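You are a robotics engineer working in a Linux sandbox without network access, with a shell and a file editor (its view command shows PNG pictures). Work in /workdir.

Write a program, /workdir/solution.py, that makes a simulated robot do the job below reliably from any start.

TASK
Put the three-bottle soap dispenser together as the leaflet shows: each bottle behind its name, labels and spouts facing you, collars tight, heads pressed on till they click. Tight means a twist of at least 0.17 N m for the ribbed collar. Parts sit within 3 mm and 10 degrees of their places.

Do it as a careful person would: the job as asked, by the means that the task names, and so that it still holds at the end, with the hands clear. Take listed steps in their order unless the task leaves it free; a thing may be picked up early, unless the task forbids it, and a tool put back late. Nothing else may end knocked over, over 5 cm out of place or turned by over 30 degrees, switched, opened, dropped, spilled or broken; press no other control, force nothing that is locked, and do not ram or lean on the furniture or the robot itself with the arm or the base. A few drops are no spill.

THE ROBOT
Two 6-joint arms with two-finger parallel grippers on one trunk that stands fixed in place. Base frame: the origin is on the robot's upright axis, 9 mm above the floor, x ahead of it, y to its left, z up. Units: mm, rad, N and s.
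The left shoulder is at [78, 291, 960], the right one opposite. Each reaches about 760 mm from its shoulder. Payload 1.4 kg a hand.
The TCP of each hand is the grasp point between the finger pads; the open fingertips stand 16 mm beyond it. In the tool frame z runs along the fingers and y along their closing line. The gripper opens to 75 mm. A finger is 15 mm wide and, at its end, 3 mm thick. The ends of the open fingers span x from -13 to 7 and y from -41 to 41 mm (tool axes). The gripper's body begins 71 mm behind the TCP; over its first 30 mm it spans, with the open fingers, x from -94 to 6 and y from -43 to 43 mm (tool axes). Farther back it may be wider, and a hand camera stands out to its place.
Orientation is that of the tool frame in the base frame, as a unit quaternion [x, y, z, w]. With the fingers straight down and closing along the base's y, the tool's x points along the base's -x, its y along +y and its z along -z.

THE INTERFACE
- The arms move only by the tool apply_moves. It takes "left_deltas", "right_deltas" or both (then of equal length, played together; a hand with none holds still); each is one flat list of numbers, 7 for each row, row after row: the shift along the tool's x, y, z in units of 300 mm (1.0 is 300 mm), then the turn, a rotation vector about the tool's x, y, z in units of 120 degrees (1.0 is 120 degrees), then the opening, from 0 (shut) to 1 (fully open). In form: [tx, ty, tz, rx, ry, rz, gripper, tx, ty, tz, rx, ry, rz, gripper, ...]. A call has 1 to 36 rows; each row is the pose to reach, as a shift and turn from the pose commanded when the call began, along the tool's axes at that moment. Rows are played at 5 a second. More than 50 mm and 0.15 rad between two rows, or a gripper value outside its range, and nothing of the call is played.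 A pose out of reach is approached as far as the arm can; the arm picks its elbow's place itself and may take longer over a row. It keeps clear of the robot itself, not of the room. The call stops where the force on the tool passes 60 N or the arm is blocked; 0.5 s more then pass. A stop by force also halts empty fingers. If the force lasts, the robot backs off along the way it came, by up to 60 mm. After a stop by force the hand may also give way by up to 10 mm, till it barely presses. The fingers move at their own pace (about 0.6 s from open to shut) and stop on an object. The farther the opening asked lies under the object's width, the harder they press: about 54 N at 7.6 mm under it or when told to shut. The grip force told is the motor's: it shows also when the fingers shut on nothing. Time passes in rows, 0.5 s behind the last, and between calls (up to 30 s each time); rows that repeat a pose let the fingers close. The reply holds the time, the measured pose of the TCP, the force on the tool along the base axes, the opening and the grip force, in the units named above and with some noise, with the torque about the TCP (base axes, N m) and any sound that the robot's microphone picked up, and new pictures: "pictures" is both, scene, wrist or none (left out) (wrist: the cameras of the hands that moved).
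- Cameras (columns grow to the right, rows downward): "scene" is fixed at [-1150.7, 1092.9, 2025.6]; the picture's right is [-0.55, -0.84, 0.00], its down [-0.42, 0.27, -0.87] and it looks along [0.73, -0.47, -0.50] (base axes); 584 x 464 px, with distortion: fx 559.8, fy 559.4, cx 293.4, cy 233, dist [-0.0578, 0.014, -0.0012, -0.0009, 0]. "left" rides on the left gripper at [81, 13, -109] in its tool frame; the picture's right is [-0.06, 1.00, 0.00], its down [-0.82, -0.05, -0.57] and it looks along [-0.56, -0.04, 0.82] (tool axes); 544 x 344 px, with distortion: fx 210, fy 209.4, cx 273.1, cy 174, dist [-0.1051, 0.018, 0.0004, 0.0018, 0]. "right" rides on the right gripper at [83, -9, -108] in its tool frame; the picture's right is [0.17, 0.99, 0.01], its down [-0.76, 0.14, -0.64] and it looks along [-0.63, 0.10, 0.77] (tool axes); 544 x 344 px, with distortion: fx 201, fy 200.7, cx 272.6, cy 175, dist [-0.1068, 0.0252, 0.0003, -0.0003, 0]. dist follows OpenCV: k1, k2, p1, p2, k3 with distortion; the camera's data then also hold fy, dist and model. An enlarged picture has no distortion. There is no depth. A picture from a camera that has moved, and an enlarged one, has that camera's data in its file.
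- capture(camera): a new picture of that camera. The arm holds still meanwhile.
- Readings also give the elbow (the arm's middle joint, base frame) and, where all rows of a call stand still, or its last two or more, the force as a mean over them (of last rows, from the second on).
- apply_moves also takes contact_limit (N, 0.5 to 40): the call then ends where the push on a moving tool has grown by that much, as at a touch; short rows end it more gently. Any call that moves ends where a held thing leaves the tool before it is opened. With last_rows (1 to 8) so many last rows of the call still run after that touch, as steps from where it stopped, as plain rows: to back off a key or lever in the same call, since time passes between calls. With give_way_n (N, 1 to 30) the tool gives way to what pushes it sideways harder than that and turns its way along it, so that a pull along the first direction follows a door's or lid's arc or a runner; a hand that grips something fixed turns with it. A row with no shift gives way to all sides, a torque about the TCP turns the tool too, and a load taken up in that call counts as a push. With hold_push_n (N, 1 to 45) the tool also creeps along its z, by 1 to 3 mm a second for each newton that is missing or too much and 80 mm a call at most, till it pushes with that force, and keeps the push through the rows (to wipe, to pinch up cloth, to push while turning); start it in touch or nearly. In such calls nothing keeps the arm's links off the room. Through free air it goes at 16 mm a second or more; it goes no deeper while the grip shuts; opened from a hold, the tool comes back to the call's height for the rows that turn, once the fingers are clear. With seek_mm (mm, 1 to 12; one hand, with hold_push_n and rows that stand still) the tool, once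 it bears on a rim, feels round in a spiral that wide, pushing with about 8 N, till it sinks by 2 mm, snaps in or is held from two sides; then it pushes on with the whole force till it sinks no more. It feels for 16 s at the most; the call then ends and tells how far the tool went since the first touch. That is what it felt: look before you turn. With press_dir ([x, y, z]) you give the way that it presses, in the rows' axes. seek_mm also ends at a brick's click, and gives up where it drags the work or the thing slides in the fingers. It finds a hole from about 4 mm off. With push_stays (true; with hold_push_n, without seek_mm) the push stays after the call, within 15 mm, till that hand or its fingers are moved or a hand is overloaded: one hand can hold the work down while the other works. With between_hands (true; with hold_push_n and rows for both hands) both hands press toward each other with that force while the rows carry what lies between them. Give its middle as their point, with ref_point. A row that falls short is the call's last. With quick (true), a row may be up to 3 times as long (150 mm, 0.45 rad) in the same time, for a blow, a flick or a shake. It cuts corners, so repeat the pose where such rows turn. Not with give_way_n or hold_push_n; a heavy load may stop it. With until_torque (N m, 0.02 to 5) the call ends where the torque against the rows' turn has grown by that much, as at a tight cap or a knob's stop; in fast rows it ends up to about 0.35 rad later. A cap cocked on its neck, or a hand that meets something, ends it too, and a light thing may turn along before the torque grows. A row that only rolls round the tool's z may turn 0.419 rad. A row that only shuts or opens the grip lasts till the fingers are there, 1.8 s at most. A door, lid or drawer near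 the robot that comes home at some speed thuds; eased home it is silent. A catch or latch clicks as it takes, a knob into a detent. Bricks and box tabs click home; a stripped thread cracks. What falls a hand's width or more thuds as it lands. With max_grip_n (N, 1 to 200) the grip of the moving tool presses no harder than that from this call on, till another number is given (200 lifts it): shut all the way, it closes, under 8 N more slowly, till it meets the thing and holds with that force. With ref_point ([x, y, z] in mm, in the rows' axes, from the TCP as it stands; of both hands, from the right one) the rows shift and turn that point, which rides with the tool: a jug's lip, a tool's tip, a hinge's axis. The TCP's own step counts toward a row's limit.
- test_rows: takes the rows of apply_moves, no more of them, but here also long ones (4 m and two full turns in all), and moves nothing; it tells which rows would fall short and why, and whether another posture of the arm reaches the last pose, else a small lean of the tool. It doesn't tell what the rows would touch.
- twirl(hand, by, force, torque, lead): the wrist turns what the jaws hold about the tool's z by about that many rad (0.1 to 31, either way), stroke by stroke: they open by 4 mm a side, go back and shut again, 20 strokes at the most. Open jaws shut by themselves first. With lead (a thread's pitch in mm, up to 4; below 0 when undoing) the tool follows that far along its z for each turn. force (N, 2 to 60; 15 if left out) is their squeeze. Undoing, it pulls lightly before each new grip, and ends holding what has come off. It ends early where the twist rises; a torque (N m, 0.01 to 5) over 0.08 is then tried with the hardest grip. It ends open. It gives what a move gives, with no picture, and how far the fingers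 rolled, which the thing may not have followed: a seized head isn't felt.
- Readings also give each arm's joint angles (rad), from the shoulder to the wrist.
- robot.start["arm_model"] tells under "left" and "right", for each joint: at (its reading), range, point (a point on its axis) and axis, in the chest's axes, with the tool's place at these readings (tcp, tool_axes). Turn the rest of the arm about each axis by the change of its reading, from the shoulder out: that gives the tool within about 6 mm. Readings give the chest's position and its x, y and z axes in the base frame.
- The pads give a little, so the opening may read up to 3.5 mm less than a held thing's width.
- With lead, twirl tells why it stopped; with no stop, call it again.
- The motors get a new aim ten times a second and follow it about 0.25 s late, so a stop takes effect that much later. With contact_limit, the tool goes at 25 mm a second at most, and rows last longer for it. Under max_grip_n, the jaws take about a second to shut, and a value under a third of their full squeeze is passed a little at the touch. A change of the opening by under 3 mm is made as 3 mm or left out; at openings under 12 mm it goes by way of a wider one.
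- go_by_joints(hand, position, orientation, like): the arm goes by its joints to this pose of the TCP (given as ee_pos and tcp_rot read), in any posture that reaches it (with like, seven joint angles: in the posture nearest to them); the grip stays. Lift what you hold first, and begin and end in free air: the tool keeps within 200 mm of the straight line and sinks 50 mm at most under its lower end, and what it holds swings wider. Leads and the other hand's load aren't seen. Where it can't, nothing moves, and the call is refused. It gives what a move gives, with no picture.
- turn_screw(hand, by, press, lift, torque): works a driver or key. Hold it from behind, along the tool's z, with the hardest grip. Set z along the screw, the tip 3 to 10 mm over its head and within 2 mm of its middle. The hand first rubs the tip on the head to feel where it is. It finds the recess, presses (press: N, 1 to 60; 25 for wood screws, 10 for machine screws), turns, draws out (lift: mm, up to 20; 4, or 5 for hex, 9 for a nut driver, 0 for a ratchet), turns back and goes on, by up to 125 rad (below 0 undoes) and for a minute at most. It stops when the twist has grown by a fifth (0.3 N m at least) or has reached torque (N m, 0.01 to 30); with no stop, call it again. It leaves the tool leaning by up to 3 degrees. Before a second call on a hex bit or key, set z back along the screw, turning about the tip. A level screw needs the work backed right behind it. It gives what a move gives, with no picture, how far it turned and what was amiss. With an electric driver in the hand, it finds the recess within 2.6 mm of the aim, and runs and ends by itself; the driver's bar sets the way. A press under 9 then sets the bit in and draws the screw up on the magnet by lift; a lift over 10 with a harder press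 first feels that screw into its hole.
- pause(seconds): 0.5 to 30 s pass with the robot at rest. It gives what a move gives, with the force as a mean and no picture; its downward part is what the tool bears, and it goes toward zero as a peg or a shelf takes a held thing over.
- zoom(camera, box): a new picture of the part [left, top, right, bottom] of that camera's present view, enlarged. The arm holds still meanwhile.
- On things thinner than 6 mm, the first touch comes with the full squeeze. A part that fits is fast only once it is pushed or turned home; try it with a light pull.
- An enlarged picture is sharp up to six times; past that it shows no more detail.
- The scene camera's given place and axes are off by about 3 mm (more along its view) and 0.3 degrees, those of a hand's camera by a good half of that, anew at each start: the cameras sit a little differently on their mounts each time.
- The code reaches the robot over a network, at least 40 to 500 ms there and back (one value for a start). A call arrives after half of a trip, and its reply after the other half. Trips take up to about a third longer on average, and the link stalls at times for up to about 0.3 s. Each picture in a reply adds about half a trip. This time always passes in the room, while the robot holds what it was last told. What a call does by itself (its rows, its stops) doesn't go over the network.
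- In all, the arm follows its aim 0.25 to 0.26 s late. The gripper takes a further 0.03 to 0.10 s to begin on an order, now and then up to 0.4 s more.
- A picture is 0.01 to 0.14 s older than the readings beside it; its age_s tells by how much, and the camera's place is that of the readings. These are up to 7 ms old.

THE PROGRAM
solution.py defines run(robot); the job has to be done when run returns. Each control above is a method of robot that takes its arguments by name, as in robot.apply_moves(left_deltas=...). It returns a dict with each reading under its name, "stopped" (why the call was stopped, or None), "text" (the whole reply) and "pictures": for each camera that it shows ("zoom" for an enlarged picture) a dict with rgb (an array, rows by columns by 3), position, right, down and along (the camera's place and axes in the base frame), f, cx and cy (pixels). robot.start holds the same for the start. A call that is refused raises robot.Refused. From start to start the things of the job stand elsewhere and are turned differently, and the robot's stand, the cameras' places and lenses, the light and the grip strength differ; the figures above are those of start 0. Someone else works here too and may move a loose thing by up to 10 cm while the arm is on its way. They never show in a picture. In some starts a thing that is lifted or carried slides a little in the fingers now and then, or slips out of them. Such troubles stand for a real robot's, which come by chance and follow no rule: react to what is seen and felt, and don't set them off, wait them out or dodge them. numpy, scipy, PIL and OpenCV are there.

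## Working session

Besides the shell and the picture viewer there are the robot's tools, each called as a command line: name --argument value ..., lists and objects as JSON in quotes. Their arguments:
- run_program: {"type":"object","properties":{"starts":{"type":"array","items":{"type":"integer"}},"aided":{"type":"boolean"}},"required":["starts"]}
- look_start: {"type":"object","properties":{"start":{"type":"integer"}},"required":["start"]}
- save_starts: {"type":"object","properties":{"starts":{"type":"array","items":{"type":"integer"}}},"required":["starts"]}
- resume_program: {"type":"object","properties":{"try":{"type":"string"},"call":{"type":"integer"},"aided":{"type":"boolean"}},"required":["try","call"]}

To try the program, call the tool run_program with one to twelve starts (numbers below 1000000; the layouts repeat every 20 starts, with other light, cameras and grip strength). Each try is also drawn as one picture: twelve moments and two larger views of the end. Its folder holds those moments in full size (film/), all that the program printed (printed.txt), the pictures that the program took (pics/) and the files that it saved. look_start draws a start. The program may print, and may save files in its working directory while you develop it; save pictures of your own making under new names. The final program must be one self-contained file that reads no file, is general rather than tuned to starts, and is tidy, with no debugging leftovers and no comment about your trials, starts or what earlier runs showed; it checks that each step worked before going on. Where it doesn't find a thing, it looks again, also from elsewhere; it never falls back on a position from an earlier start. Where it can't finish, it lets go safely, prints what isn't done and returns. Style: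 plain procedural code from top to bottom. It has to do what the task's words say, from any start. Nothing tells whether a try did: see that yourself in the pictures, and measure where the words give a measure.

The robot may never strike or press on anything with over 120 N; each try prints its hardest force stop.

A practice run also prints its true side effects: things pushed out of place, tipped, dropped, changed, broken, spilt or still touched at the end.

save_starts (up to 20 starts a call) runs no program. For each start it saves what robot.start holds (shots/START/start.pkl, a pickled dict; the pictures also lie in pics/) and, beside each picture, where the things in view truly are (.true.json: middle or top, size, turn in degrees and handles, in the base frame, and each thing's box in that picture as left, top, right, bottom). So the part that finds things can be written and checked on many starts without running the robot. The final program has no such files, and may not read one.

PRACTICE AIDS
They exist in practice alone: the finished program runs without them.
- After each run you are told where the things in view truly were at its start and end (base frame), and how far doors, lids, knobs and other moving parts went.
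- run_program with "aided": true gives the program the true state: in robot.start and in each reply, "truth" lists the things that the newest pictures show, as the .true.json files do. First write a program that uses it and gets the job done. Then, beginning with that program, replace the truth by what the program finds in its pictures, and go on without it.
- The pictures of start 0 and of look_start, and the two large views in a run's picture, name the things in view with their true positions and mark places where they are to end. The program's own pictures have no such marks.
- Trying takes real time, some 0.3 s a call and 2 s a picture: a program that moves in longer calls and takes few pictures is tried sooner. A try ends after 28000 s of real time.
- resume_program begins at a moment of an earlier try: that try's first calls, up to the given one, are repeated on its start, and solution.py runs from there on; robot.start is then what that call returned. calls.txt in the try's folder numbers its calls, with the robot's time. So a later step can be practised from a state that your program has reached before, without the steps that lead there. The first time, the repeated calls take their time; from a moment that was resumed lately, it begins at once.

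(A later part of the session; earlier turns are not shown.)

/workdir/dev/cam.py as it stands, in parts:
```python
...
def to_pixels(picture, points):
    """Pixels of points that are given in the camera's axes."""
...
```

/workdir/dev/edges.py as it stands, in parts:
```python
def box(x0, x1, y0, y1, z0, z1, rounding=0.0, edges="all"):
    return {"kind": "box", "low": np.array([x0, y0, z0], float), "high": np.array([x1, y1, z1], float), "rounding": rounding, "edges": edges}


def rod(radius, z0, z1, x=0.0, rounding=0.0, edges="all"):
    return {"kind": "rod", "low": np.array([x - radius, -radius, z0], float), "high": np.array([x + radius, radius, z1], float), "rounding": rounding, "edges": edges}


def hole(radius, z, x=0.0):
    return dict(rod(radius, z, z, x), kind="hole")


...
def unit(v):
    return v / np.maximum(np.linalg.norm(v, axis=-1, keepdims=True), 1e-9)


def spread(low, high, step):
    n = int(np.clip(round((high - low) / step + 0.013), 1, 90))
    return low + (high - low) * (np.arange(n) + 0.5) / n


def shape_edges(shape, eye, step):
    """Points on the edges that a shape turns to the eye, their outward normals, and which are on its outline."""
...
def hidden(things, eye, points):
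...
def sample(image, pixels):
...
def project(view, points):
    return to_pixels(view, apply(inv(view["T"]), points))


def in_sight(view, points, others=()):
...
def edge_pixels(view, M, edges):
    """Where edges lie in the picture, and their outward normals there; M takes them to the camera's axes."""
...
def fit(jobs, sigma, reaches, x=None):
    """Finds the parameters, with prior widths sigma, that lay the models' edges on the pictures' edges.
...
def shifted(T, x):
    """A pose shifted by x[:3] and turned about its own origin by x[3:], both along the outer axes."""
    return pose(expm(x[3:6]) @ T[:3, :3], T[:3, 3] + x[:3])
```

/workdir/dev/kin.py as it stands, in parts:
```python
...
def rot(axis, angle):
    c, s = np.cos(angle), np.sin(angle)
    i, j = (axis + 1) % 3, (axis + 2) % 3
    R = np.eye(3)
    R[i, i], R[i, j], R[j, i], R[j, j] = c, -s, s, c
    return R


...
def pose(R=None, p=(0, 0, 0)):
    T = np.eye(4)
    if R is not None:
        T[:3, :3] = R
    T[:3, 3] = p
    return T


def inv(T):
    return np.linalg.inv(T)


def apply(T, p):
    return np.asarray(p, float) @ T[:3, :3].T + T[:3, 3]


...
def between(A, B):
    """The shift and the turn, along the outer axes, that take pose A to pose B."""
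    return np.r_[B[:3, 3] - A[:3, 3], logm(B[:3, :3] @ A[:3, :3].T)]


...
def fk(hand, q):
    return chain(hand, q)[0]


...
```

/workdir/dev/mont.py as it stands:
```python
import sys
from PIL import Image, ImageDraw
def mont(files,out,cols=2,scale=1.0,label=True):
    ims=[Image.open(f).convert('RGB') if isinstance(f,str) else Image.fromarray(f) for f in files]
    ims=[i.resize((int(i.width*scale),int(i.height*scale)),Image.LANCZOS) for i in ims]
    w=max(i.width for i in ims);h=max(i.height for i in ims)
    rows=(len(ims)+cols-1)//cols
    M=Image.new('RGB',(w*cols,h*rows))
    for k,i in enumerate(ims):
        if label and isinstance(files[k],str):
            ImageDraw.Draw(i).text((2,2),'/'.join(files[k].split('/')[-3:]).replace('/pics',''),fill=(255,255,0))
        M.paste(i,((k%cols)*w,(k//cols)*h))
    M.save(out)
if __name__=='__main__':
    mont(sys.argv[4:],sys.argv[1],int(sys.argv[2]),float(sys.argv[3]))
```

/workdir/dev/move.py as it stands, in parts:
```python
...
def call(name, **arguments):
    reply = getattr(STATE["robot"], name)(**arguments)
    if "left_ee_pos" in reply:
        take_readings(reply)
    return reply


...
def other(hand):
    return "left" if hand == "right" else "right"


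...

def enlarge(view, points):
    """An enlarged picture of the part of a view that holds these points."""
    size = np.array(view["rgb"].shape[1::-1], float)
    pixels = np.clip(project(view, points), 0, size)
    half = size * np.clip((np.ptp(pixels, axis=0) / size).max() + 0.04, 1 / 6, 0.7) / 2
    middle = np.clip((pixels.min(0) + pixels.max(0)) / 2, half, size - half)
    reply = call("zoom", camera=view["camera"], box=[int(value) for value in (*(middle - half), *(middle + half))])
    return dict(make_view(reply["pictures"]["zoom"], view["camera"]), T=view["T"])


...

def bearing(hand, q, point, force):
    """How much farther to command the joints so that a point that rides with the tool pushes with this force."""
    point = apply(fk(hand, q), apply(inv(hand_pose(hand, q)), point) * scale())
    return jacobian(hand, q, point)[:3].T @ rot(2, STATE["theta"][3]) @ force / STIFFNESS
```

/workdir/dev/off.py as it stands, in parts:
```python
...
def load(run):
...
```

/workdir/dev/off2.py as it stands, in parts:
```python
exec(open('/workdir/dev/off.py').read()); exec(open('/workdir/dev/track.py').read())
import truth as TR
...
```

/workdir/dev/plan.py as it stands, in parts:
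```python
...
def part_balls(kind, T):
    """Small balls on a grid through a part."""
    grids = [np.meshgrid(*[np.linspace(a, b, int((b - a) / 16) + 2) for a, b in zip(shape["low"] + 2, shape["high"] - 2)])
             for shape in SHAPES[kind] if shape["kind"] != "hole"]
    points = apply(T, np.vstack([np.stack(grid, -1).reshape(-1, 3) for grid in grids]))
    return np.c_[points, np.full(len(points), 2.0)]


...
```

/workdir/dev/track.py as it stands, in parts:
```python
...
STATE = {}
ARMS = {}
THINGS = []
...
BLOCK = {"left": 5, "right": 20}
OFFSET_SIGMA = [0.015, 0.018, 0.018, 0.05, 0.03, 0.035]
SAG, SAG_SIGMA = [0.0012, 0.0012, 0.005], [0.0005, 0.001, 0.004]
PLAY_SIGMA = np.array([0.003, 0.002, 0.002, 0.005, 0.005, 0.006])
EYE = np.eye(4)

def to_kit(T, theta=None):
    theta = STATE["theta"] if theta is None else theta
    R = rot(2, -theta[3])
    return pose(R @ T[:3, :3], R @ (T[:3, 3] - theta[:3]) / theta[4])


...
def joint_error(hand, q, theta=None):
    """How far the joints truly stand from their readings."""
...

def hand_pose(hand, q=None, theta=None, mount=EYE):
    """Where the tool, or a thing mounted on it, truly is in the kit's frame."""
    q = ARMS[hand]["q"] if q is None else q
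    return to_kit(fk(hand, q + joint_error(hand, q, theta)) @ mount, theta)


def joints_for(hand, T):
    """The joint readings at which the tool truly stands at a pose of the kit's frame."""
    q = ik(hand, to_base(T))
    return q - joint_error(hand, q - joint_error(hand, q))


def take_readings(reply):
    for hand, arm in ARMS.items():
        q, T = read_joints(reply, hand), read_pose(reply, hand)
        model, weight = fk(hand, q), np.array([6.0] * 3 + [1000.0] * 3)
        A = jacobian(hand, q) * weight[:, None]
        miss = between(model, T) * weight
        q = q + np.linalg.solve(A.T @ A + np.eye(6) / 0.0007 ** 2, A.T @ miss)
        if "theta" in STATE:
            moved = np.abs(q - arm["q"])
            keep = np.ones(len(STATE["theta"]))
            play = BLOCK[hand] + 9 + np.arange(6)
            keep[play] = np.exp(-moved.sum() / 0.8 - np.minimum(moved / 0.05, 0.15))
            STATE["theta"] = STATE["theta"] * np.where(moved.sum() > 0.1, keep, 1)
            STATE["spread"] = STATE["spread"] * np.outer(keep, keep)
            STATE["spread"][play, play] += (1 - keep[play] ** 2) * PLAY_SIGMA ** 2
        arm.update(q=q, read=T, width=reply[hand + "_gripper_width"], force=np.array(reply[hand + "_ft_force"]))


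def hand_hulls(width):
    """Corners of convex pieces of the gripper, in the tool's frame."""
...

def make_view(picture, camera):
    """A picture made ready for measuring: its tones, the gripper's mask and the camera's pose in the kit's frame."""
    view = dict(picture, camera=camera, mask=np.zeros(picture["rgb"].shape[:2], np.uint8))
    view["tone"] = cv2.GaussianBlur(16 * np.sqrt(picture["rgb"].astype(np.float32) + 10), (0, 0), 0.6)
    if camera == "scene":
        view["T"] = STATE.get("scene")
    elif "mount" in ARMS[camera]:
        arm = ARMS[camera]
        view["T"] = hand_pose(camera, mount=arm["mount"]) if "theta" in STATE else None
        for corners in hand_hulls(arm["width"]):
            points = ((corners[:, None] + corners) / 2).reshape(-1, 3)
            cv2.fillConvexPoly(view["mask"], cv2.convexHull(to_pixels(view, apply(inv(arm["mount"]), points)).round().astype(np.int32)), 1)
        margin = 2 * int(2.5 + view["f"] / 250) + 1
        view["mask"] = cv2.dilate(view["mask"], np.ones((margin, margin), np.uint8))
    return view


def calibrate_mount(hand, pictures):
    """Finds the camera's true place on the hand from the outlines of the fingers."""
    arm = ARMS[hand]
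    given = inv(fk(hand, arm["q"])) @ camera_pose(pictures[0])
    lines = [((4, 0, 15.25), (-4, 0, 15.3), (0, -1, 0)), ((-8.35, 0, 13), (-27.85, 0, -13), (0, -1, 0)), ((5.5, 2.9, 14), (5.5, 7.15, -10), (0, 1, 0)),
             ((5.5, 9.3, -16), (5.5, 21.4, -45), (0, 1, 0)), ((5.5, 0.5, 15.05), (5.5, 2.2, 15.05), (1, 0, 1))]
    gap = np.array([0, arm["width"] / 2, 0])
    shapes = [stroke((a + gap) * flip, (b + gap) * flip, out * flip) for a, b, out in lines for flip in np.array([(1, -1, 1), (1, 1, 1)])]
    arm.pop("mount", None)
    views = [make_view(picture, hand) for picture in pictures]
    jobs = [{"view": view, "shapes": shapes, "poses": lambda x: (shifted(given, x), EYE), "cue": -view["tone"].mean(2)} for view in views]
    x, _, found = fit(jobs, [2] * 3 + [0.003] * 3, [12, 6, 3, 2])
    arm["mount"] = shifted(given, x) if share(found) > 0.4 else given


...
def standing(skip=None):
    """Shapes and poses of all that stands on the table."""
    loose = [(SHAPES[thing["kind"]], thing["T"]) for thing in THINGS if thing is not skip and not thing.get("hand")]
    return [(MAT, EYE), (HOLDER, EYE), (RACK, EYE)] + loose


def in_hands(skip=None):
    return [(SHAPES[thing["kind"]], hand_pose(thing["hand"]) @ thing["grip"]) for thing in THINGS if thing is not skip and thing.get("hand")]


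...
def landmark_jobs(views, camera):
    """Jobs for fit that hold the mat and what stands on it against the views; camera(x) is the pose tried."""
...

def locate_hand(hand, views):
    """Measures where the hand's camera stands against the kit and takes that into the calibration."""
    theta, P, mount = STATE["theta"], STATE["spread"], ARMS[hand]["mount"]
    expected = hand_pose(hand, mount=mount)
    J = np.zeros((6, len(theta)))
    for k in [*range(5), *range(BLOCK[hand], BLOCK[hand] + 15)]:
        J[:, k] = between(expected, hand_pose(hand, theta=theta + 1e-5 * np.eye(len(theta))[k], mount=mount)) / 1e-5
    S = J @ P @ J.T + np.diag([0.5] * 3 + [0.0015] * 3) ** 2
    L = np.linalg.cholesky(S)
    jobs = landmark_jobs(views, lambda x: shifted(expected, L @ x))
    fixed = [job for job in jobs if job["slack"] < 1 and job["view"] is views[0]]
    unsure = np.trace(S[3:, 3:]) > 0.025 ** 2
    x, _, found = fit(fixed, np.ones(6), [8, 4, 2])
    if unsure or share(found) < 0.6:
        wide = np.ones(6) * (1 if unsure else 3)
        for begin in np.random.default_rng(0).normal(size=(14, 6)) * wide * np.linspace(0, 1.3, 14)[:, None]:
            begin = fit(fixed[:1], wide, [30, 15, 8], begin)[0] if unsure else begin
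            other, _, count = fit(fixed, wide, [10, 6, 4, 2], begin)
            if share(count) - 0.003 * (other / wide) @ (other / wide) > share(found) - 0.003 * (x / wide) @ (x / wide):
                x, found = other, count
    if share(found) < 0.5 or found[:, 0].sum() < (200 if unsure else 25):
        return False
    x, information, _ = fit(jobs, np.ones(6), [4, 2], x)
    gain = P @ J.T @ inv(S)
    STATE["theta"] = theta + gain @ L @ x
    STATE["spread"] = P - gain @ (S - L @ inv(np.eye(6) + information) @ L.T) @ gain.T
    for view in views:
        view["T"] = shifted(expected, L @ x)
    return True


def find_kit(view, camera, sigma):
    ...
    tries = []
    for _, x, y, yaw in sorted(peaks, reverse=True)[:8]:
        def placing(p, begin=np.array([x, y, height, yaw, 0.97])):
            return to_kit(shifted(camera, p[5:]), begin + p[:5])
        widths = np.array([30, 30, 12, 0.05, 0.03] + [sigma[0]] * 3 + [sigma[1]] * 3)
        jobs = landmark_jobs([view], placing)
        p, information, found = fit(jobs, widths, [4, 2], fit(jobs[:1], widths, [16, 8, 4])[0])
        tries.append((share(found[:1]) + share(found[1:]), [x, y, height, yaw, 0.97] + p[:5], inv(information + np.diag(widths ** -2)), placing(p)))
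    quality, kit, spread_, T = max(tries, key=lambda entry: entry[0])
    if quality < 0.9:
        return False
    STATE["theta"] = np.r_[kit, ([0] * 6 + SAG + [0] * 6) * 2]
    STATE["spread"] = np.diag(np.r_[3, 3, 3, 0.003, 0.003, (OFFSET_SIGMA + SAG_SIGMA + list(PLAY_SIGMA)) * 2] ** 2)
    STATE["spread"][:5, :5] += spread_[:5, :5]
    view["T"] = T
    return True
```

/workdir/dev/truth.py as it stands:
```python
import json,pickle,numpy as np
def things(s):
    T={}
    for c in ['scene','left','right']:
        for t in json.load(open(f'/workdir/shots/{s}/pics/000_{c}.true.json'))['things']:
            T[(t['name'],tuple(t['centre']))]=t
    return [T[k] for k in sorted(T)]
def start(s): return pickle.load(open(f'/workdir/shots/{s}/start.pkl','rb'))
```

```bash
cd /workdir; cat > dev/kit.py <<'E'


# The kit in its own units, which are millimetres but for a common scale that is measured at each start.
# The origin lies on the mat under the holder's middle: x to the right, y to the back, z up.
PITCH, POST_X = 68.0, 114.0
SEATS = (-PITCH, 0.0, PITCH)
NECK_Z = 136.2
MAT = [box(-440, 440, -164.6, 164.6, -8, 0, edges="outline")]
HOLDER = ([box(-124.2, 124.2, -42, 42, 0, 14.1), box(-97.2, 97.2, -29.3, -25.95, 14.1, 47.7), box(-97.2, 97.2, 25.95, 29.3, 14.1, 47.7)]
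          + [box(a, b, -25.95, 25.95, 14.1, 47.7) for a, b in ((-97.2, -93.95), (-42.05, -25.95), (25.95, 42.05), (93.95, 97.2))]
          + [rod(3.9, 14.1, 129.7, x) for x in (-POST_X, POST_X)]
          + [box(x - 29, x + 29, -29.95, -29.85, 23, 39, edges="outline") for x in SEATS])
RACK = [box(225.4, 375, 90.1, 129.9, 104.2, 110.1), box(225.4, 232.7, 90.1, 129.9, 0, 104.2), box(367.7, 375, 90.1, 129.9, 0, 104.2)]
SHAPES = {
    "bottle": [box(-25, 25, -25, 25, -0.35, 100.5, (5.8, 5.8, 2.1)), rod(11.5, 100, 122), hole(7.2, 122)],
    "plate": [box(-125, 125, -20, 20, 0, 6)] + [hole(12.85, 6, x) for x in SEATS] + [hole(4.45, 6, x) for x in (-POST_X, POST_X)],
    "stem": [rod(2.5, 0, 66, edges="outline"), rod(6.55, 74, 105, edges="outline"), rod(10.9, 105, 107.1),
             rod(6.75, 107.1, 127.2, rounding=0.8), rod(3.95, 127.2, 138, rounding=0.8)],
    "collar": [rod(16.6, 0, 16, rounding=0.8), hole(7.3, 16)],
    "head": [rod(13, 15, 21, rounding=1.6), rod(10.9, 0, 15), box(-4, 4, -34, -8, 14.2, 19.9, 1.6)],
}
E
python3 - <<'E'
s=open('dev/track.py').read()
a=s.index('def locate_hand'); b=s.index('    jobs = landmark_jobs(views, lambda x: shifted(expected')
s=s[:a]+'''def camera_doubt(hand):
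    """Where the hand's camera should be, a root of that pose's covariance, and the filter's gain for it."""
    theta, P, mount = STATE["theta"], STATE["spread"], ARMS[hand]["mount"]
    expected = hand_pose(hand, mount=mount)
    J = np.zeros((6, len(theta)))
    for k in [*range(5), *range(BLOCK[hand], BLOCK[hand] + 15)]:
        J[:, k] = between(expected, hand_pose(hand, theta=theta + 1e-5 * np.eye(len(theta))[k], mount=mount)) / 1e-5
    root = np.linalg.cholesky(J @ P @ J.T + np.diag([0.15] * 3 + [0.0005] * 3) ** 2)
    return expected, root, P @ J.T @ inv(root).T


def locate_hand(hand, views):
    """Measures where the hand's camera stands against the kit and takes that into the calibration."""
    expected, L, gain = camera_doubt(hand)
'''+s[b:]
s=s.replace("unsure = np.trace(S[3:, 3:]) > 0.025 ** 2","unsure = np.linalg.norm(L[3:]) > 0.025")
s=s.replace('''    gain = P @ J.T @ inv(S)
    STATE["theta"] = theta + gain @ L @ x
    STATE["spread"] = P - gain @ (S - L @ inv(np.eye(6) + information) @ L.T) @ gain.T
''','''    STATE["theta"] += gain @ x
    STATE["spread"] -= gain @ (np.eye(6) - inv(np.eye(6) + information)) @ gain.T
''')
a=s.index('    if camera == "scene":'); b=s.index('def calibrate_mount')
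s=s[:a]+'''    if camera in ARMS:
        for hand, arm in ARMS.items():
            tool = EYE if hand == camera else inv(true_pose(camera)) @ true_pose(hand)
            for corners in hand_hulls(arm["width"]):
                points = apply(inv(ARMS[camera]["mount"]) @ tool, ((corners[:, None] + corners) / 2).reshape(-1, 3))
                if hand == camera or points[:, 2].min() > 20:
                    cv2.fillConvexPoly(view["mask"], cv2.convexHull(to_pixels(view, points).round().astype(np.int32)), 1)
        margin = 2 * int(2.5 + view["f"] / 250) + 1
        view["mask"] = cv2.dilate(view["mask"], np.ones((margin, margin), np.uint8))
    return view


'''+s[b:]
s=s.replace('''def make_view(picture, camera):
    """A picture made ready for measuring: its tones, the gripper's mask and the camera's pose in the kit's frame."""''','''def make_view(picture, camera=None, T=None):
    """A picture made ready for measuring: its tones, the grippers' mask and the camera's pose T in the kit's frame."""''').replace("view = dict(picture, camera=camera, mask","view = dict(picture, camera=camera, T=T, mask")
s=s.replace('''    arm.pop("mount", None)
    views = [make_view(picture, hand) for picture in pictures]''','''    views = [make_view(picture) for picture in pictures]''')
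a=s.index('def hand_pose'); b=s.index('def joints_for')
s=s[:a]+'''def true_pose(hand, q=None, theta=None):
    q = ARMS[hand]["q"] if q is None else q
    return fk(hand, q + joint_error(hand, q, theta))


def hand_pose(hand, q=None, theta=None, mount=EYE):
    """Where the tool, or a thing mounted on it, truly is in the kit's frame."""
    return to_kit(true_pose(hand, q, theta) @ mount, theta)


'''+s[b:]
a=s.index('        if "theta" in STATE:'); b=s.index('        arm.update(q=q, read=T')
s=s[:a]+'''        moved = np.abs(q - arm.get("q", q))
        keep = np.ones(len(STATE["theta"]))
        play = BLOCK[hand] + 9 + np.arange(6)
        keep[play] = np.exp(-moved.sum() / 0.8 - np.minimum(moved / 0.05, 0.15))
        STATE["theta"] *= np.where(moved.sum() > 0.1, keep, 1)
        STATE["spread"] *= np.outer(keep, keep)
        STATE["spread"][play, play] += (1 - keep[play] ** 2) * PLAY_SIGMA ** 2
'''+s[b:]
s=s.replace('''    STATE["theta"] = np.r_[kit, ([0] * 6 + SAG + [0] * 6) * 2]
    STATE["spread"] = np.diag(np.r_[3, 3, 3, 0.003, 0.003, (OFFSET_SIGMA + SAG_SIGMA + list(PLAY_SIGMA)) * 2] ** 2)
    STATE["spread"][:5, :5] += spread_[:5, :5]
''','''    STATE["theta"][:5] = kit
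    STATE["spread"][:5, :5] += covariance[:5, :5]
''').replace("quality, kit, spread_, T","quality, kit, covariance, T")
s=s.replace('''def to_kit(T, theta=None):''','''def reset(robot):
    STATE.clear()
    THINGS.clear()
    STATE["robot"] = robot
    STATE["theta"] = np.r_[0, 0, 0, 0, 1.0, ([0] * 6 + SAG + [0] * 6) * 2]
    STATE["spread"] = np.diag(np.r_[3, 3, 3, 0.003, 0.003, (OFFSET_SIGMA + SAG_SIGMA + list(PLAY_SIGMA)) * 2] ** 2)
    ARMS.update(left={}, right={})
    take_readings(robot.start)
    for arm in ARMS.values():
        arm.update(aim=arm["q"], doubt=1.0, opening=1.0)


def to_kit(T, theta=None):''')
open('dev/track.py','w').write(s)
s=open('dev/move.py').read()
a=s.index('def enlarge'); b=s.index('def bearing')
s=s[:a]+s[b:]
open('dev/move.py','w').write(s)
E
cat > dev/see.py <<'E'


def enlarge(view, points):
    """An enlarged picture of the part of a view that holds these points."""
    size = np.array(view["rgb"].shape[1::-1], float)
    pixels = np.clip(project(view, points), 0, size)
    half = size * np.clip((np.ptp(pixels, axis=0) / size).max() + 0.06, 1 / 6, 0.7) / 2
    middle = np.clip((pixels.min(0) + pixels.max(0)) / 2, half, size - half)
    reply = call("zoom", camera=view["camera"], box=[int(value) for value in (*(middle - half), *(middle + half))])
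    return make_view(reply["pictures"]["zoom"], view["camera"], view["T"])


def look(hand, *places):
    """A wide view from a hand and an enlarged one of each set of points, with the camera's pose measured."""
    arm = ARMS[hand]
    views = [make_view(call("capture", camera=hand)["pictures"][hand], hand, hand_pose(hand, mount=arm["mount"]))]
    views += [enlarge(views[0], points) for points in places]
    arm["placed"] = locate_hand(hand, views)
    return views


def where(thing):
    return hand_pose(thing["hand"]) @ thing["grip"] if thing.get("hand") else thing["T"]


def part_jobs(thing, views, poses):
    others = standing(thing) + in_hands(thing)
    return [{"view": view, "shapes": SHAPES[thing["kind"]], "others": others, "slack": 0.15, "poses": lambda x, view=view: (view["T"], poses(x))}
            for view in views]


def nudged(T, frame, x):
    """A pose shifted and turned along the axes of a frame."""
    return frame @ shifted(EYE, x) @ inv(frame) @ T


def colour(view, points, others):
    """The logarithm of the usual colour at those of the points that are in sight, or None."""
    seen = in_sight(view, points, others)
    return np.log(np.median(sample(view["rgb"], project(view, points[seen])), 0) + 5.0) if seen.sum() > 3 else None


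def tint(view, thing, T):
    """A part's colour against the mat's: brightness, red over green, and blue over green."""
    mat = colour(view, np.array([(x, y, 0.0) for x in range(-420, 421, 20) for y in range(-150, 151, 20)]), standing())
    own = colour(view, apply(T, CORE[thing["kind"]]), standing(thing))
    if mat is None or own is None:
        return None
    red, green, blue = own - mat
    return np.array([green, red - green, blue - green])


CORE = {
    "bottle": [(x, y, z) for x in (-18, 18) for y in (-18, 18) for z in range(8, 100, 12)],
    "plate": [(x, y, 5) for x in range(-100, 101, 20) for y in (-16, 16)],
    "stem": [(0, 0, z) for z in range(75, 136, 3)],
    "collar": [(12 * np.cos(a), 12 * np.sin(a), 16) for a in range(12)],
    "head": [(7 * np.cos(a), 7 * np.sin(a), z) for a in range(6) for z in (4, 16)],
}
E
cat > dev/all.py <<'E'
import sys,pickle,time,glob; sys.path.insert(0,'/workdir/dev')
from mont import mont
import truth as TR
for _m in ['kin','cam','edges','kit','track','plan','move','see']: exec(compile(open(f'/workdir/dev/{_m}.py').read(),f'/workdir/dev/{_m}.py','exec'))
np.set_printoptions(precision=2,suppress=True,linewidth=200)
import replay as RP
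def draw(v,things=None,**k): return RP.draw(globals(),v,things,**k)
def true_things(tr,K,s):
    out=[]
    for t in tr:
        for n,c in (('bottle',(0,0,61)),('plate',(0,0,3)),('collar',(0,0,8)),('head',(0,-10.5,10.5)),('stem',(0,0,68.75))):
            if t['name'].endswith(n) and t['name'].split()[0] in('square','neck','ribbed','pump'):
                T=pose(K[:3,:3].T@rot(2,np.radians(t['yaw'])),apply(inv(K),t['centre'])/s)@pose(p=-np.array(c))
                z={'plate':12,'stem':5}.get(n,0)
                if abs(T[2,3]-z)<3: T[2,3]=z
                out.append(dict(kind=n,T=T,name=t['name']))
    return out
def toned(v): return dict(v,tone=cv2.GaussianBlur(16*np.sqrt(v['rgb'].astype(np.float32)+10),(0,0),.6))
E
cat > tmp/a.py <<'E'
exec(open('/workdir/dev/all.py').read())
from collections import defaultdict
S=pickle.load(open('/workdir/tmp/starts.pkl','rb')); D=defaultdict(list)
for n in S:
    views,k,_=S[n]
    if k is None: continue
    THINGS[:]=true_things(TR.things(n),pose(rot(2,k[3]),k[:3]),k[4])
    for v in (views.values() if isinstance(views,dict) else views):
        if v['camera']=='scene' or v['T'] is None or (v['camera']=='right' and n in(4,7,9,17)): continue
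        for t in THINGS:
            if np.linalg.norm(t['T'][:3,3]-v['T'][:3,3])>520: continue
            c=tint(v,t,t['T'])
            if c is not None: D[t['name']].append(c)
for f in glob.glob('/workdir/tmp/looks_*'):
    for l in pickle.load(open(f,'rb')):
        THINGS[:]=[dict(t,hand=None) for t in l['things']]; v=l['views'][0]
        for t in THINGS:
            if np.linalg.norm(t['T'][:3,3]-v['T'][:3,3])>420: continue
            c=tint(v,t,t['T'])
            if c is not None: D['L '+t['kind']].append(c)
for k in sorted(D): print(k,len(D[k]),*np.percentile(D[k],[0,5,50,95,100],axis=0).T)
E
python3 tmp/a.py
```

```text
L bottle 158 [-0.79 -0.5  -0.11  0.6   0.77] [-0.13 -0.11  0.13  0.48  0.56] [-0.4  -0.31 -0.18 -0.    0.01]
L collar 60 [0.06 0.43 0.56 0.68 0.77] [0.02 0.05 0.08 0.09 0.1 ] [0.   0.03 0.05 0.07 0.07]
L head 21 [-1.69 -1.64 -0.45 -0.33 -0.3 ] [0.06 0.09 0.12 0.15 0.15] [-0.11 -0.07 -0.01  0.02  0.03]
L plate 46 [0.09 0.17 0.35 0.5  0.52] [-0.23 -0.16 -0.11 -0.08 -0.06] [0.17 0.17 0.19 0.21 0.24]
L stem 45 [-0.6  -0.26  0.26  0.53  0.63] [0.09 0.09 0.13 0.17 0.19] [-0.13 -0.1  -0.03  0.    0.01]
neck plate 4 [0.28 0.29 0.36 0.53 0.56] [-0.14 -0.13 -0.11 -0.09 -0.08] [0.17 0.17 0.21 0.26 0.26]
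pump head 36 [-0.78 -0.76 -0.39 -0.19 -0.06] [0.08 0.09 0.13 0.16 0.17] [-0.04 -0.03  0.01  0.05  0.07]
pump stem 7 [-0.71 -0.55  0.41  0.55  0.55] [0.09 0.09 0.13 0.24 0.26] [-0.22 -0.18 -0.06  0.02  0.02]
ribbed collar 14 [0.4  0.42 0.48 0.65 0.67] [0.07 0.08 0.08 0.1  0.11] [0.03 0.03 0.04 0.07 0.08]
square body soap bottle 12 [-0.61 -0.49 -0.14  0.01  0.04] [-0.15 -0.15 -0.13 -0.02  0.  ] [-0.31 -0.3  -0.21 -0.16 -0.13]
square conditioner bottle 15 [0.17 0.2  0.39 0.6  0.61] [0.08 0.1  0.14 0.17 0.18] [-0.13 -0.11 -0.05 -0.02 -0.02]
square shampoo bottle 13 [-0.84 -0.82 -0.45 -0.17 -0.17] [0.35 0.36 0.41 0.5  0.52] [-0.85 -0.79 -0.48 -0.29 -0.28]<string>:13: RuntimeWarning: divide by zero encountered in divide
<string>:13: RuntimeWarning: invalid value encountered in matmul
```

```bash
cd /workdir; python3 - <<'E'
s=open('dev/see.py').read()
s=s[:s.index('CORE = {')]+'''def strangeness(view, thing, T):
    """How far a part's colour is from any that its kind has, in standard deviations."""
    seen = tint(view, thing, T)
    return 2.0 if seen is None else min(np.linalg.norm((seen - mean) / sigma) for mean, sigma in TINTS[thing["kind"]])


def edge_maps(view, reach):
    """For eight directions, how much each pixel is near an edge that faces that way and no other."""
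    dx, dy = (cv2.Sobel(view["tone"], -1, k, 1 - k) / 8 for k in (1, 0))
    slopes = np.array([np.linalg.norm(np.cos(a) * dx + np.sin(a) * dy, axis=2) for a in np.arange(8, dtype=np.float32) * np.pi / 8])
    slopes = np.maximum(slopes - 1.5 * np.roll(slopes, 4, 0), 0) ** 2
    size = 2 * max(int(round(reach)), 1) + 1
    maps = np.array([cv2.blur(cv2.dilate(slope / (slope + 6.0), np.ones((size, size), np.uint8)), (3, 3)) for slope in slopes])
    return maps - 0.5 * np.roll(maps, 4, 0)


def search(view, thing, rest, middle, reach):
    """The poses at which a view shows most of a part's edges. It lies as in rest, but shifted and turned."""
    kind, others, step = thing["kind"], standing(thing) + in_hands(thing), SEARCH_STEP[thing["kind"]]
    radius = np.linalg.norm(part_balls(kind, rest)[:, :2], axis=1).max()
    period = TURN_ALIKE[kind] if abs(rest[2, 2]) > 0.99 else 2 * np.pi
    yaws = spread(0, period, 2.2 * step / radius)
    offsets = np.array([(x, y, 0) for x in spread(-45, 45, step) for y in spread(-45, 45, step)])
    maps = edge_maps(view, 0.5 * step * view["f"] / np.linalg.norm(view["T"][:3, 3] - [*middle, 0]))
    limit = np.array(view["mask"].shape[::-1]) - 1
    peaks = []
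    for x in spread(middle[0] - reach[0], middle[0] + reach[0], 80):
        for y in spread(middle[1] - reach[1], middle[1] + reach[1], 80):
            places = offsets + [x, y, 0]
            places = places[in_sight(view, places + apply(rest, np.mean(CORE[kind], 0)) * [0, 0, 1], others if kind != "stem" else ())]
            for yaw in yaws if len(places) else ():
                T = pose(rot(2, yaw), (x, y, 0)) @ rest
                eye = apply(inv(T), view["T"][:3, 3])
                edges = [np.concatenate(column) for column in zip(*[shape_edges(shape, eye, 2.5 * step) for shape in SHAPES[kind]])]
                edges = [column[~hidden([(SHAPES[kind], EYE)], eye, edges[0])] for column in edges]
                across = edge_pixels(view, inv(view["T"]) @ T, edges)[1]
                facings = np.round(np.arctan2(across[:, 1], across[:, 0]) * 8 / np.pi).astype(int) % 8
                pixels = project(view, places[:, None] + apply(T, edges[0]) - [x, y, 0]).round().astype(int)
                column, row = np.moveaxis(np.clip(pixels, 0, limit), -1, 0)
                scores = np.where((pixels >= 0).all(-1) & (pixels <= limit).all(-1) & (view["mask"][row, column] == 0), maps[facings, row, column], 0.2).mean(1)
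                peaks += [(scores[k], pose(rot(2, yaw), places[k]) @ rest) for k in strongest(scores, places, 25, 3)]
    if not peaks:
        return []
    scores, poses = map(np.array, zip(*peaks))
    return [poses[k] for k in strongest(scores, poses[:, :3, 3], 2.5 * step, 12) if scores[k] > 0.2]


def strongest(scores, places, apart, count):
    """The numbers of the best scores whose places lie so far apart."""
    chosen = []
    while len(chosen) < count and scores.max() > -np.inf:
        chosen.append(scores.argmax())
        scores = np.where(np.linalg.norm(places - places[chosen[-1]], axis=1) < apart, -np.inf, scores)
    return chosen


def match(thing, views, T, doubt):
    """Fits a resting part near a pose to the views. Gives its pose and how well it fits, from 0 to 1."""
    kind, upright = thing["kind"], abs(T[2, 2]) > 0.9
    sway = 0.05 if kind == "stem" and upright else 1e-4
    sigma = [doubt, doubt, 0.1, sway, sway, 1e-4 if upright and not TURN_ALIKE[kind] else doubt / 25]
    frame = pose(p=apply(T, np.mean(CORE[kind], 0)))
    pixels = doubt * views[-1]["f"] / np.linalg.norm(views[-1]["T"][:3, 3] - frame[:3, 3])
    x, _, found = fit(part_jobs(thing, views, lambda x: nudged(T, frame, x)), sigma, [reach for reach in (16, 8, 4) if reach < 2.5 * pixels] + [3, 2])
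    T = nudged(T, frame, x)
    return T, found[:, 0].sum() / (found[:, 1].sum() + 6.0) - 0.08 * max(strangeness(views[0], thing, T) - 2, 0)


CORE = {
    "bottle": [(x, y, z) for x in (-18, 18) for y in (-18, 18) for z in range(8, 100, 12)],
    "plate": [(x, y, 5) for x in range(-100, 101, 20) for y in (-16, 16)],
    "stem": [(0, 0, z) for z in range(75, 136, 3)],
    "collar": [(12 * np.cos(a), 12 * np.sin(a), 16) for a in np.arange(12) * np.pi / 6],
    "head": [(7 * np.cos(a), 7 * np.sin(a), z) for a in np.arange(6) * np.pi / 3 for z in (4, 16)],
}
TINTS = {
    "bottle": [((-0.2, -0.1, -0.22), (0.4, 0.07, 0.1)), ((0.4, 0.13, -0.05), (0.3, 0.06, 0.08)), ((-0.4, 0.45, -0.45), (0.4, 0.1, 0.22))],
    "plate": [((0.35, -0.12, 0.2), (0.25, 0.07, 0.06))],
    "stem": [((0.2, 0.14, -0.05), (0.45, 0.07, 0.09))],
    "collar": [((0.55, 0.08, 0.05), (0.25, 0.05, 0.05))],
    "head": [((-0.6, 0.12, 0), (0.4, 0.06, 0.07))],
}
SEARCH_STEP = {"bottle": 5.0, "plate": 6.0, "stem": 3.0, "collar": 3.0, "head": 3.5}
TURN_ALIKE = {"bottle": np.pi / 2, "plate": np.pi, "stem": 0.0, "collar": 0.0, "head": 2 * np.pi}
'''
open('dev/see.py','w').write(s)
E
cat > tmp/a.py <<'E'
exec(open('/workdir/dev/all.py').read())
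ims=[]
for f in sorted(glob.glob('/workdir/tmp/looks_009*')):
    L=pickle.load(open(f,'rb'))
    for l in L[:2]:
        true=L[3]['things']; v=toned(l['views'][0]); THINGS.clear()
        for kind,n,z,mid,reach in ([('bottle',3,0,(-280,0),(200,200)),('plate',1,12,(-280,60),(160,160))] if l['hand']=='left' else [('stem',3,5,(300,110),(80,40)),('collar',3,0,(280,0),(200,200)),('head',3,0,(280,0),(200,200))]):
            t0=time.time(); th=dict(kind=kind); C=search(v,th,pose(p=(0,0,z)),mid,reach); t1=time.time()
            R=[match(th,[v],T,4) for T in C]; t2=time.time()
            print(f[-11:-4],kind,f'{t1-t0:.1f} {t2-t1:.1f}',' '.join(f"{q:.2f}:{min(np.linalg.norm(T[:3,3]-t['T'][:3,3]) for t in true if t['kind']==kind):.0f}" for T,q in R))
            for k in strongest(np.array([q for T,q in R]),np.array([T[:3,3] for T,q in R]),22,n): THINGS.append(dict(kind=kind,T=R[k][0]))
        ims.append(draw(v))
mont(ims,'/workdir/tmp/a.png',2,1.4)
E
rm -f tmp/a.png; python3 tmp/a.py
```

```text
_start0 stem 0.2 0.2 0.62:2 0.52:2 0.18:33 0.20:42 0.18:25 -0.05:42
_start0 collar 0.4 0.2 0.76:1 0.64:1 0.73:2 0.36:179 0.17:104 0.09:93 0.17:114 0.27:124 -0.38:188 0.15:66 0.14:9 -0.34:176
_start0 head 2.7 0.2 0.67:1 0.67:1 0.42:139 -0.02:248 0.21:281 -0.08:274 -0.22:275 -0.14:272 0.38:176 0.27:224 -0.10:141 -0.28:272
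_start0 bottle 0.5 0.2 0.85:1 0.70:1 0.85:1 0.37:248 0.24:36 0.27:32 0.13:65 0.13:53 0.29:22 0.24:114 0.21:255 0.19:67
_start0 plate 2.5 0.2 0.77:1 -0.19:57 0.50:67 0.09:33 -0.20:115 0.20:17 -0.29:90 -0.31:108 0.29:42 0.04:57 -0.35:176 -0.10:31
start17 stem 0.1 0.2 0.63:3 0.61:3 0.40:7 0.14:23 0.12:30
start17 collar 0.3 0.2 0.78:0 0.78:1 0.78:0 0.28:122 0.20:76 0.11:88 -0.24:204 0.04:128 -0.36:252 -0.37:227 0.19:134 0.09:111
start17 head 4.4 0.2 0.62:1 0.59:1 0.29:175 0.23:334 -0.11:314 0.38:101 0.52:4 0.09:302 0.25:143 -0.01:326 0.42:103 0.24:261
start17 bottle 0.9 0.2 0.88:1 0.89:1 0.67:1 0.12:96 0.27:174 0.26:127 0.08:107 0.29:102 0.12:26 0.26:112 0.32:23 0.07:115
start17 plate 2.9 0.3 0.77:1 0.56:69 0.40:38 0.40:69 0.30:41 -0.14:67 0.34:114 -0.22:32 0.17:67 -0.03:64 -0.26:56 -0.37:134
_start8 stem 0.1 0.2 0.59:4 0.59:4 0.22:34 0.28:35 0.27:26
_start8 collar 0.4 0.2 0.50:4 0.51:3 0.65:3 0.13:105 0.16:96 0.15:11 0.14:74 0.19:90 -0.40:184 -0.54:192 0.18:90 -0.43:185
_start8 head 3.5 0.3 0.71:4 0.68:2 0.78:4 -0.12:234 0.23:144 0.13:254 0.24:162 -0.16:233 -0.00:257 -0.29:248 -0.23:260 -0.09:252
_start8 bottle 0.5 0.1 0.90:1 0.91:2 0.81:1 0.38:42 0.28:18 0.38:26 0.28:22 0.18:66 0.36:22 0.24:146 0.22:48 0.15:76
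_start8 plate 2.2 0.2 0.74:2 0.29:45 0.38:37 0.54:66 0.28:113 0.12:113 0.12:20 0.41:70 0.19:31 0.10:31 0.08:39 -0.01:109
```

View /workdir/tmp/a.png

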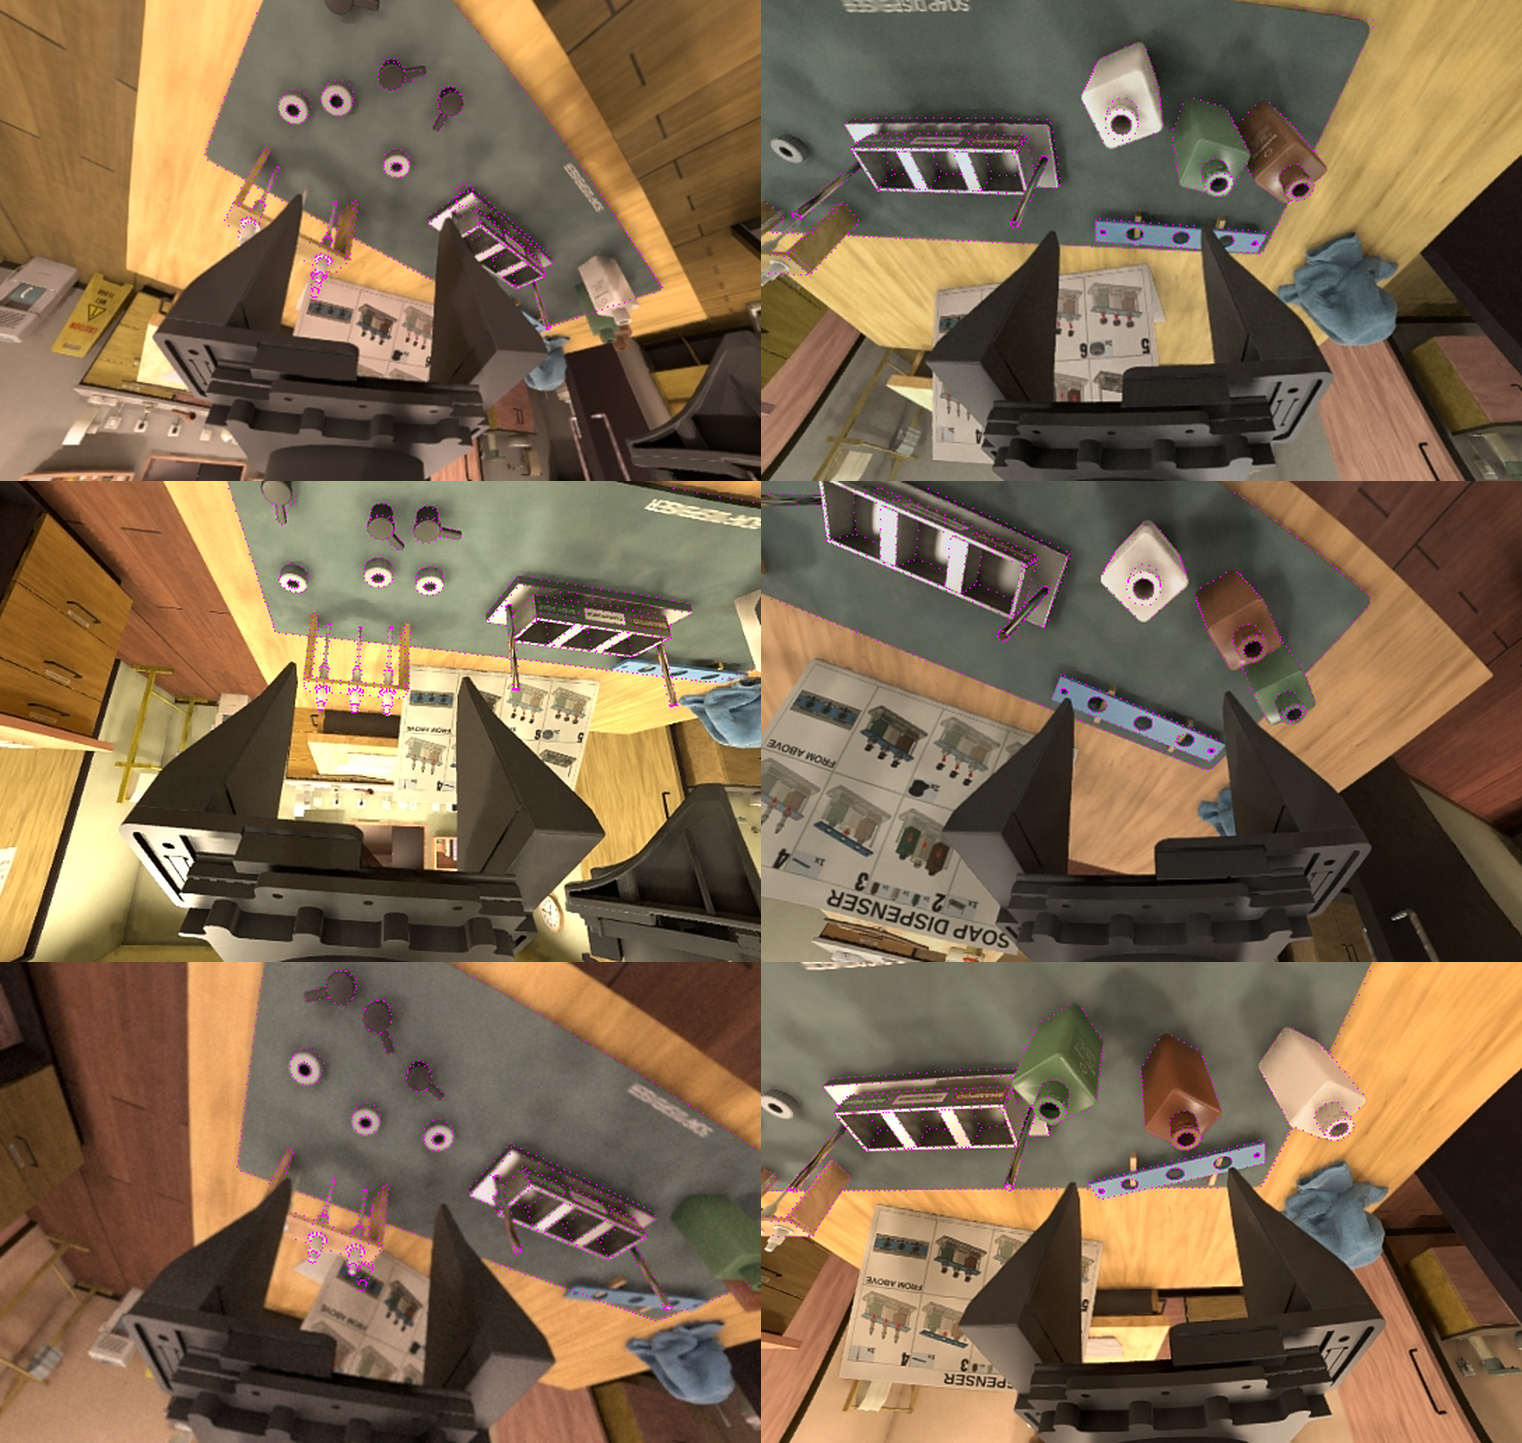

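```bash
cd /workdir; cat > tmp/a.py <<'E'
exec(open('/workdir/dev/all.py').read())
rows=[]
def face(view,T,others):
    grid=np.array([[(x,-25,z) for x in np.arange(-16,16.1,.5)] for z in np.arange(86,30,-.5)])
    pts=apply(T,grid); eye=apply(inv(T),view['T'][:3,3])-[0,-25,60]
    if -unit(eye)[1]<.12: return
    seen=in_sight(view,pts[::8,::8].reshape(-1,3),others).mean()
    if seen<.97: return
    px=project(view,pts); res=np.linalg.svd(np.array([px[56,34]-px[56,32],px[58,32]-px[56,32]]))[1]
    return sample(view['rgb'],px),res,-unit(eye)[1]
for f in sorted(glob.glob('/workdir/tmp/looks_009*')):
    for l in pickle.load(open(f,'rb'))[2:]:
        THINGS[:]=[dict(t,hand=None) for t in l['things']]
        for v in l['views']:
            for i,t in enumerate(THINGS):
                if t['kind']=='bottle':
                    for k in range(4):
                        r=face(v,t['T']@pose(rot(2,k*np.pi/2)),standing(t))
                        if r: rows.append((k==0,)+r)
pickle.dump(rows,open('/workdir/tmp/faces.pkl','wb'))
rng=np.random.default_rng(0); ims=[]
for lab in (True,False):
    R=sorted([r for r in rows if r[0]==lab and r[2][1]>.3],key=lambda r:r[2][1]); print(len(R))
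    for i in np.linspace(0,len(R)-1,60).astype(int):
        im=R[i][1].copy(); cv2.putText(im,f'{R[i][2][1]:.1f}',(0,108),0,.35,(255,255,0)); ims.append(im)
mont(ims,'/workdir/tmp/a.png',20,1.2)
E
rm -f tmp/a.png; python3 tmp/a.py
```

```text
104
107
```

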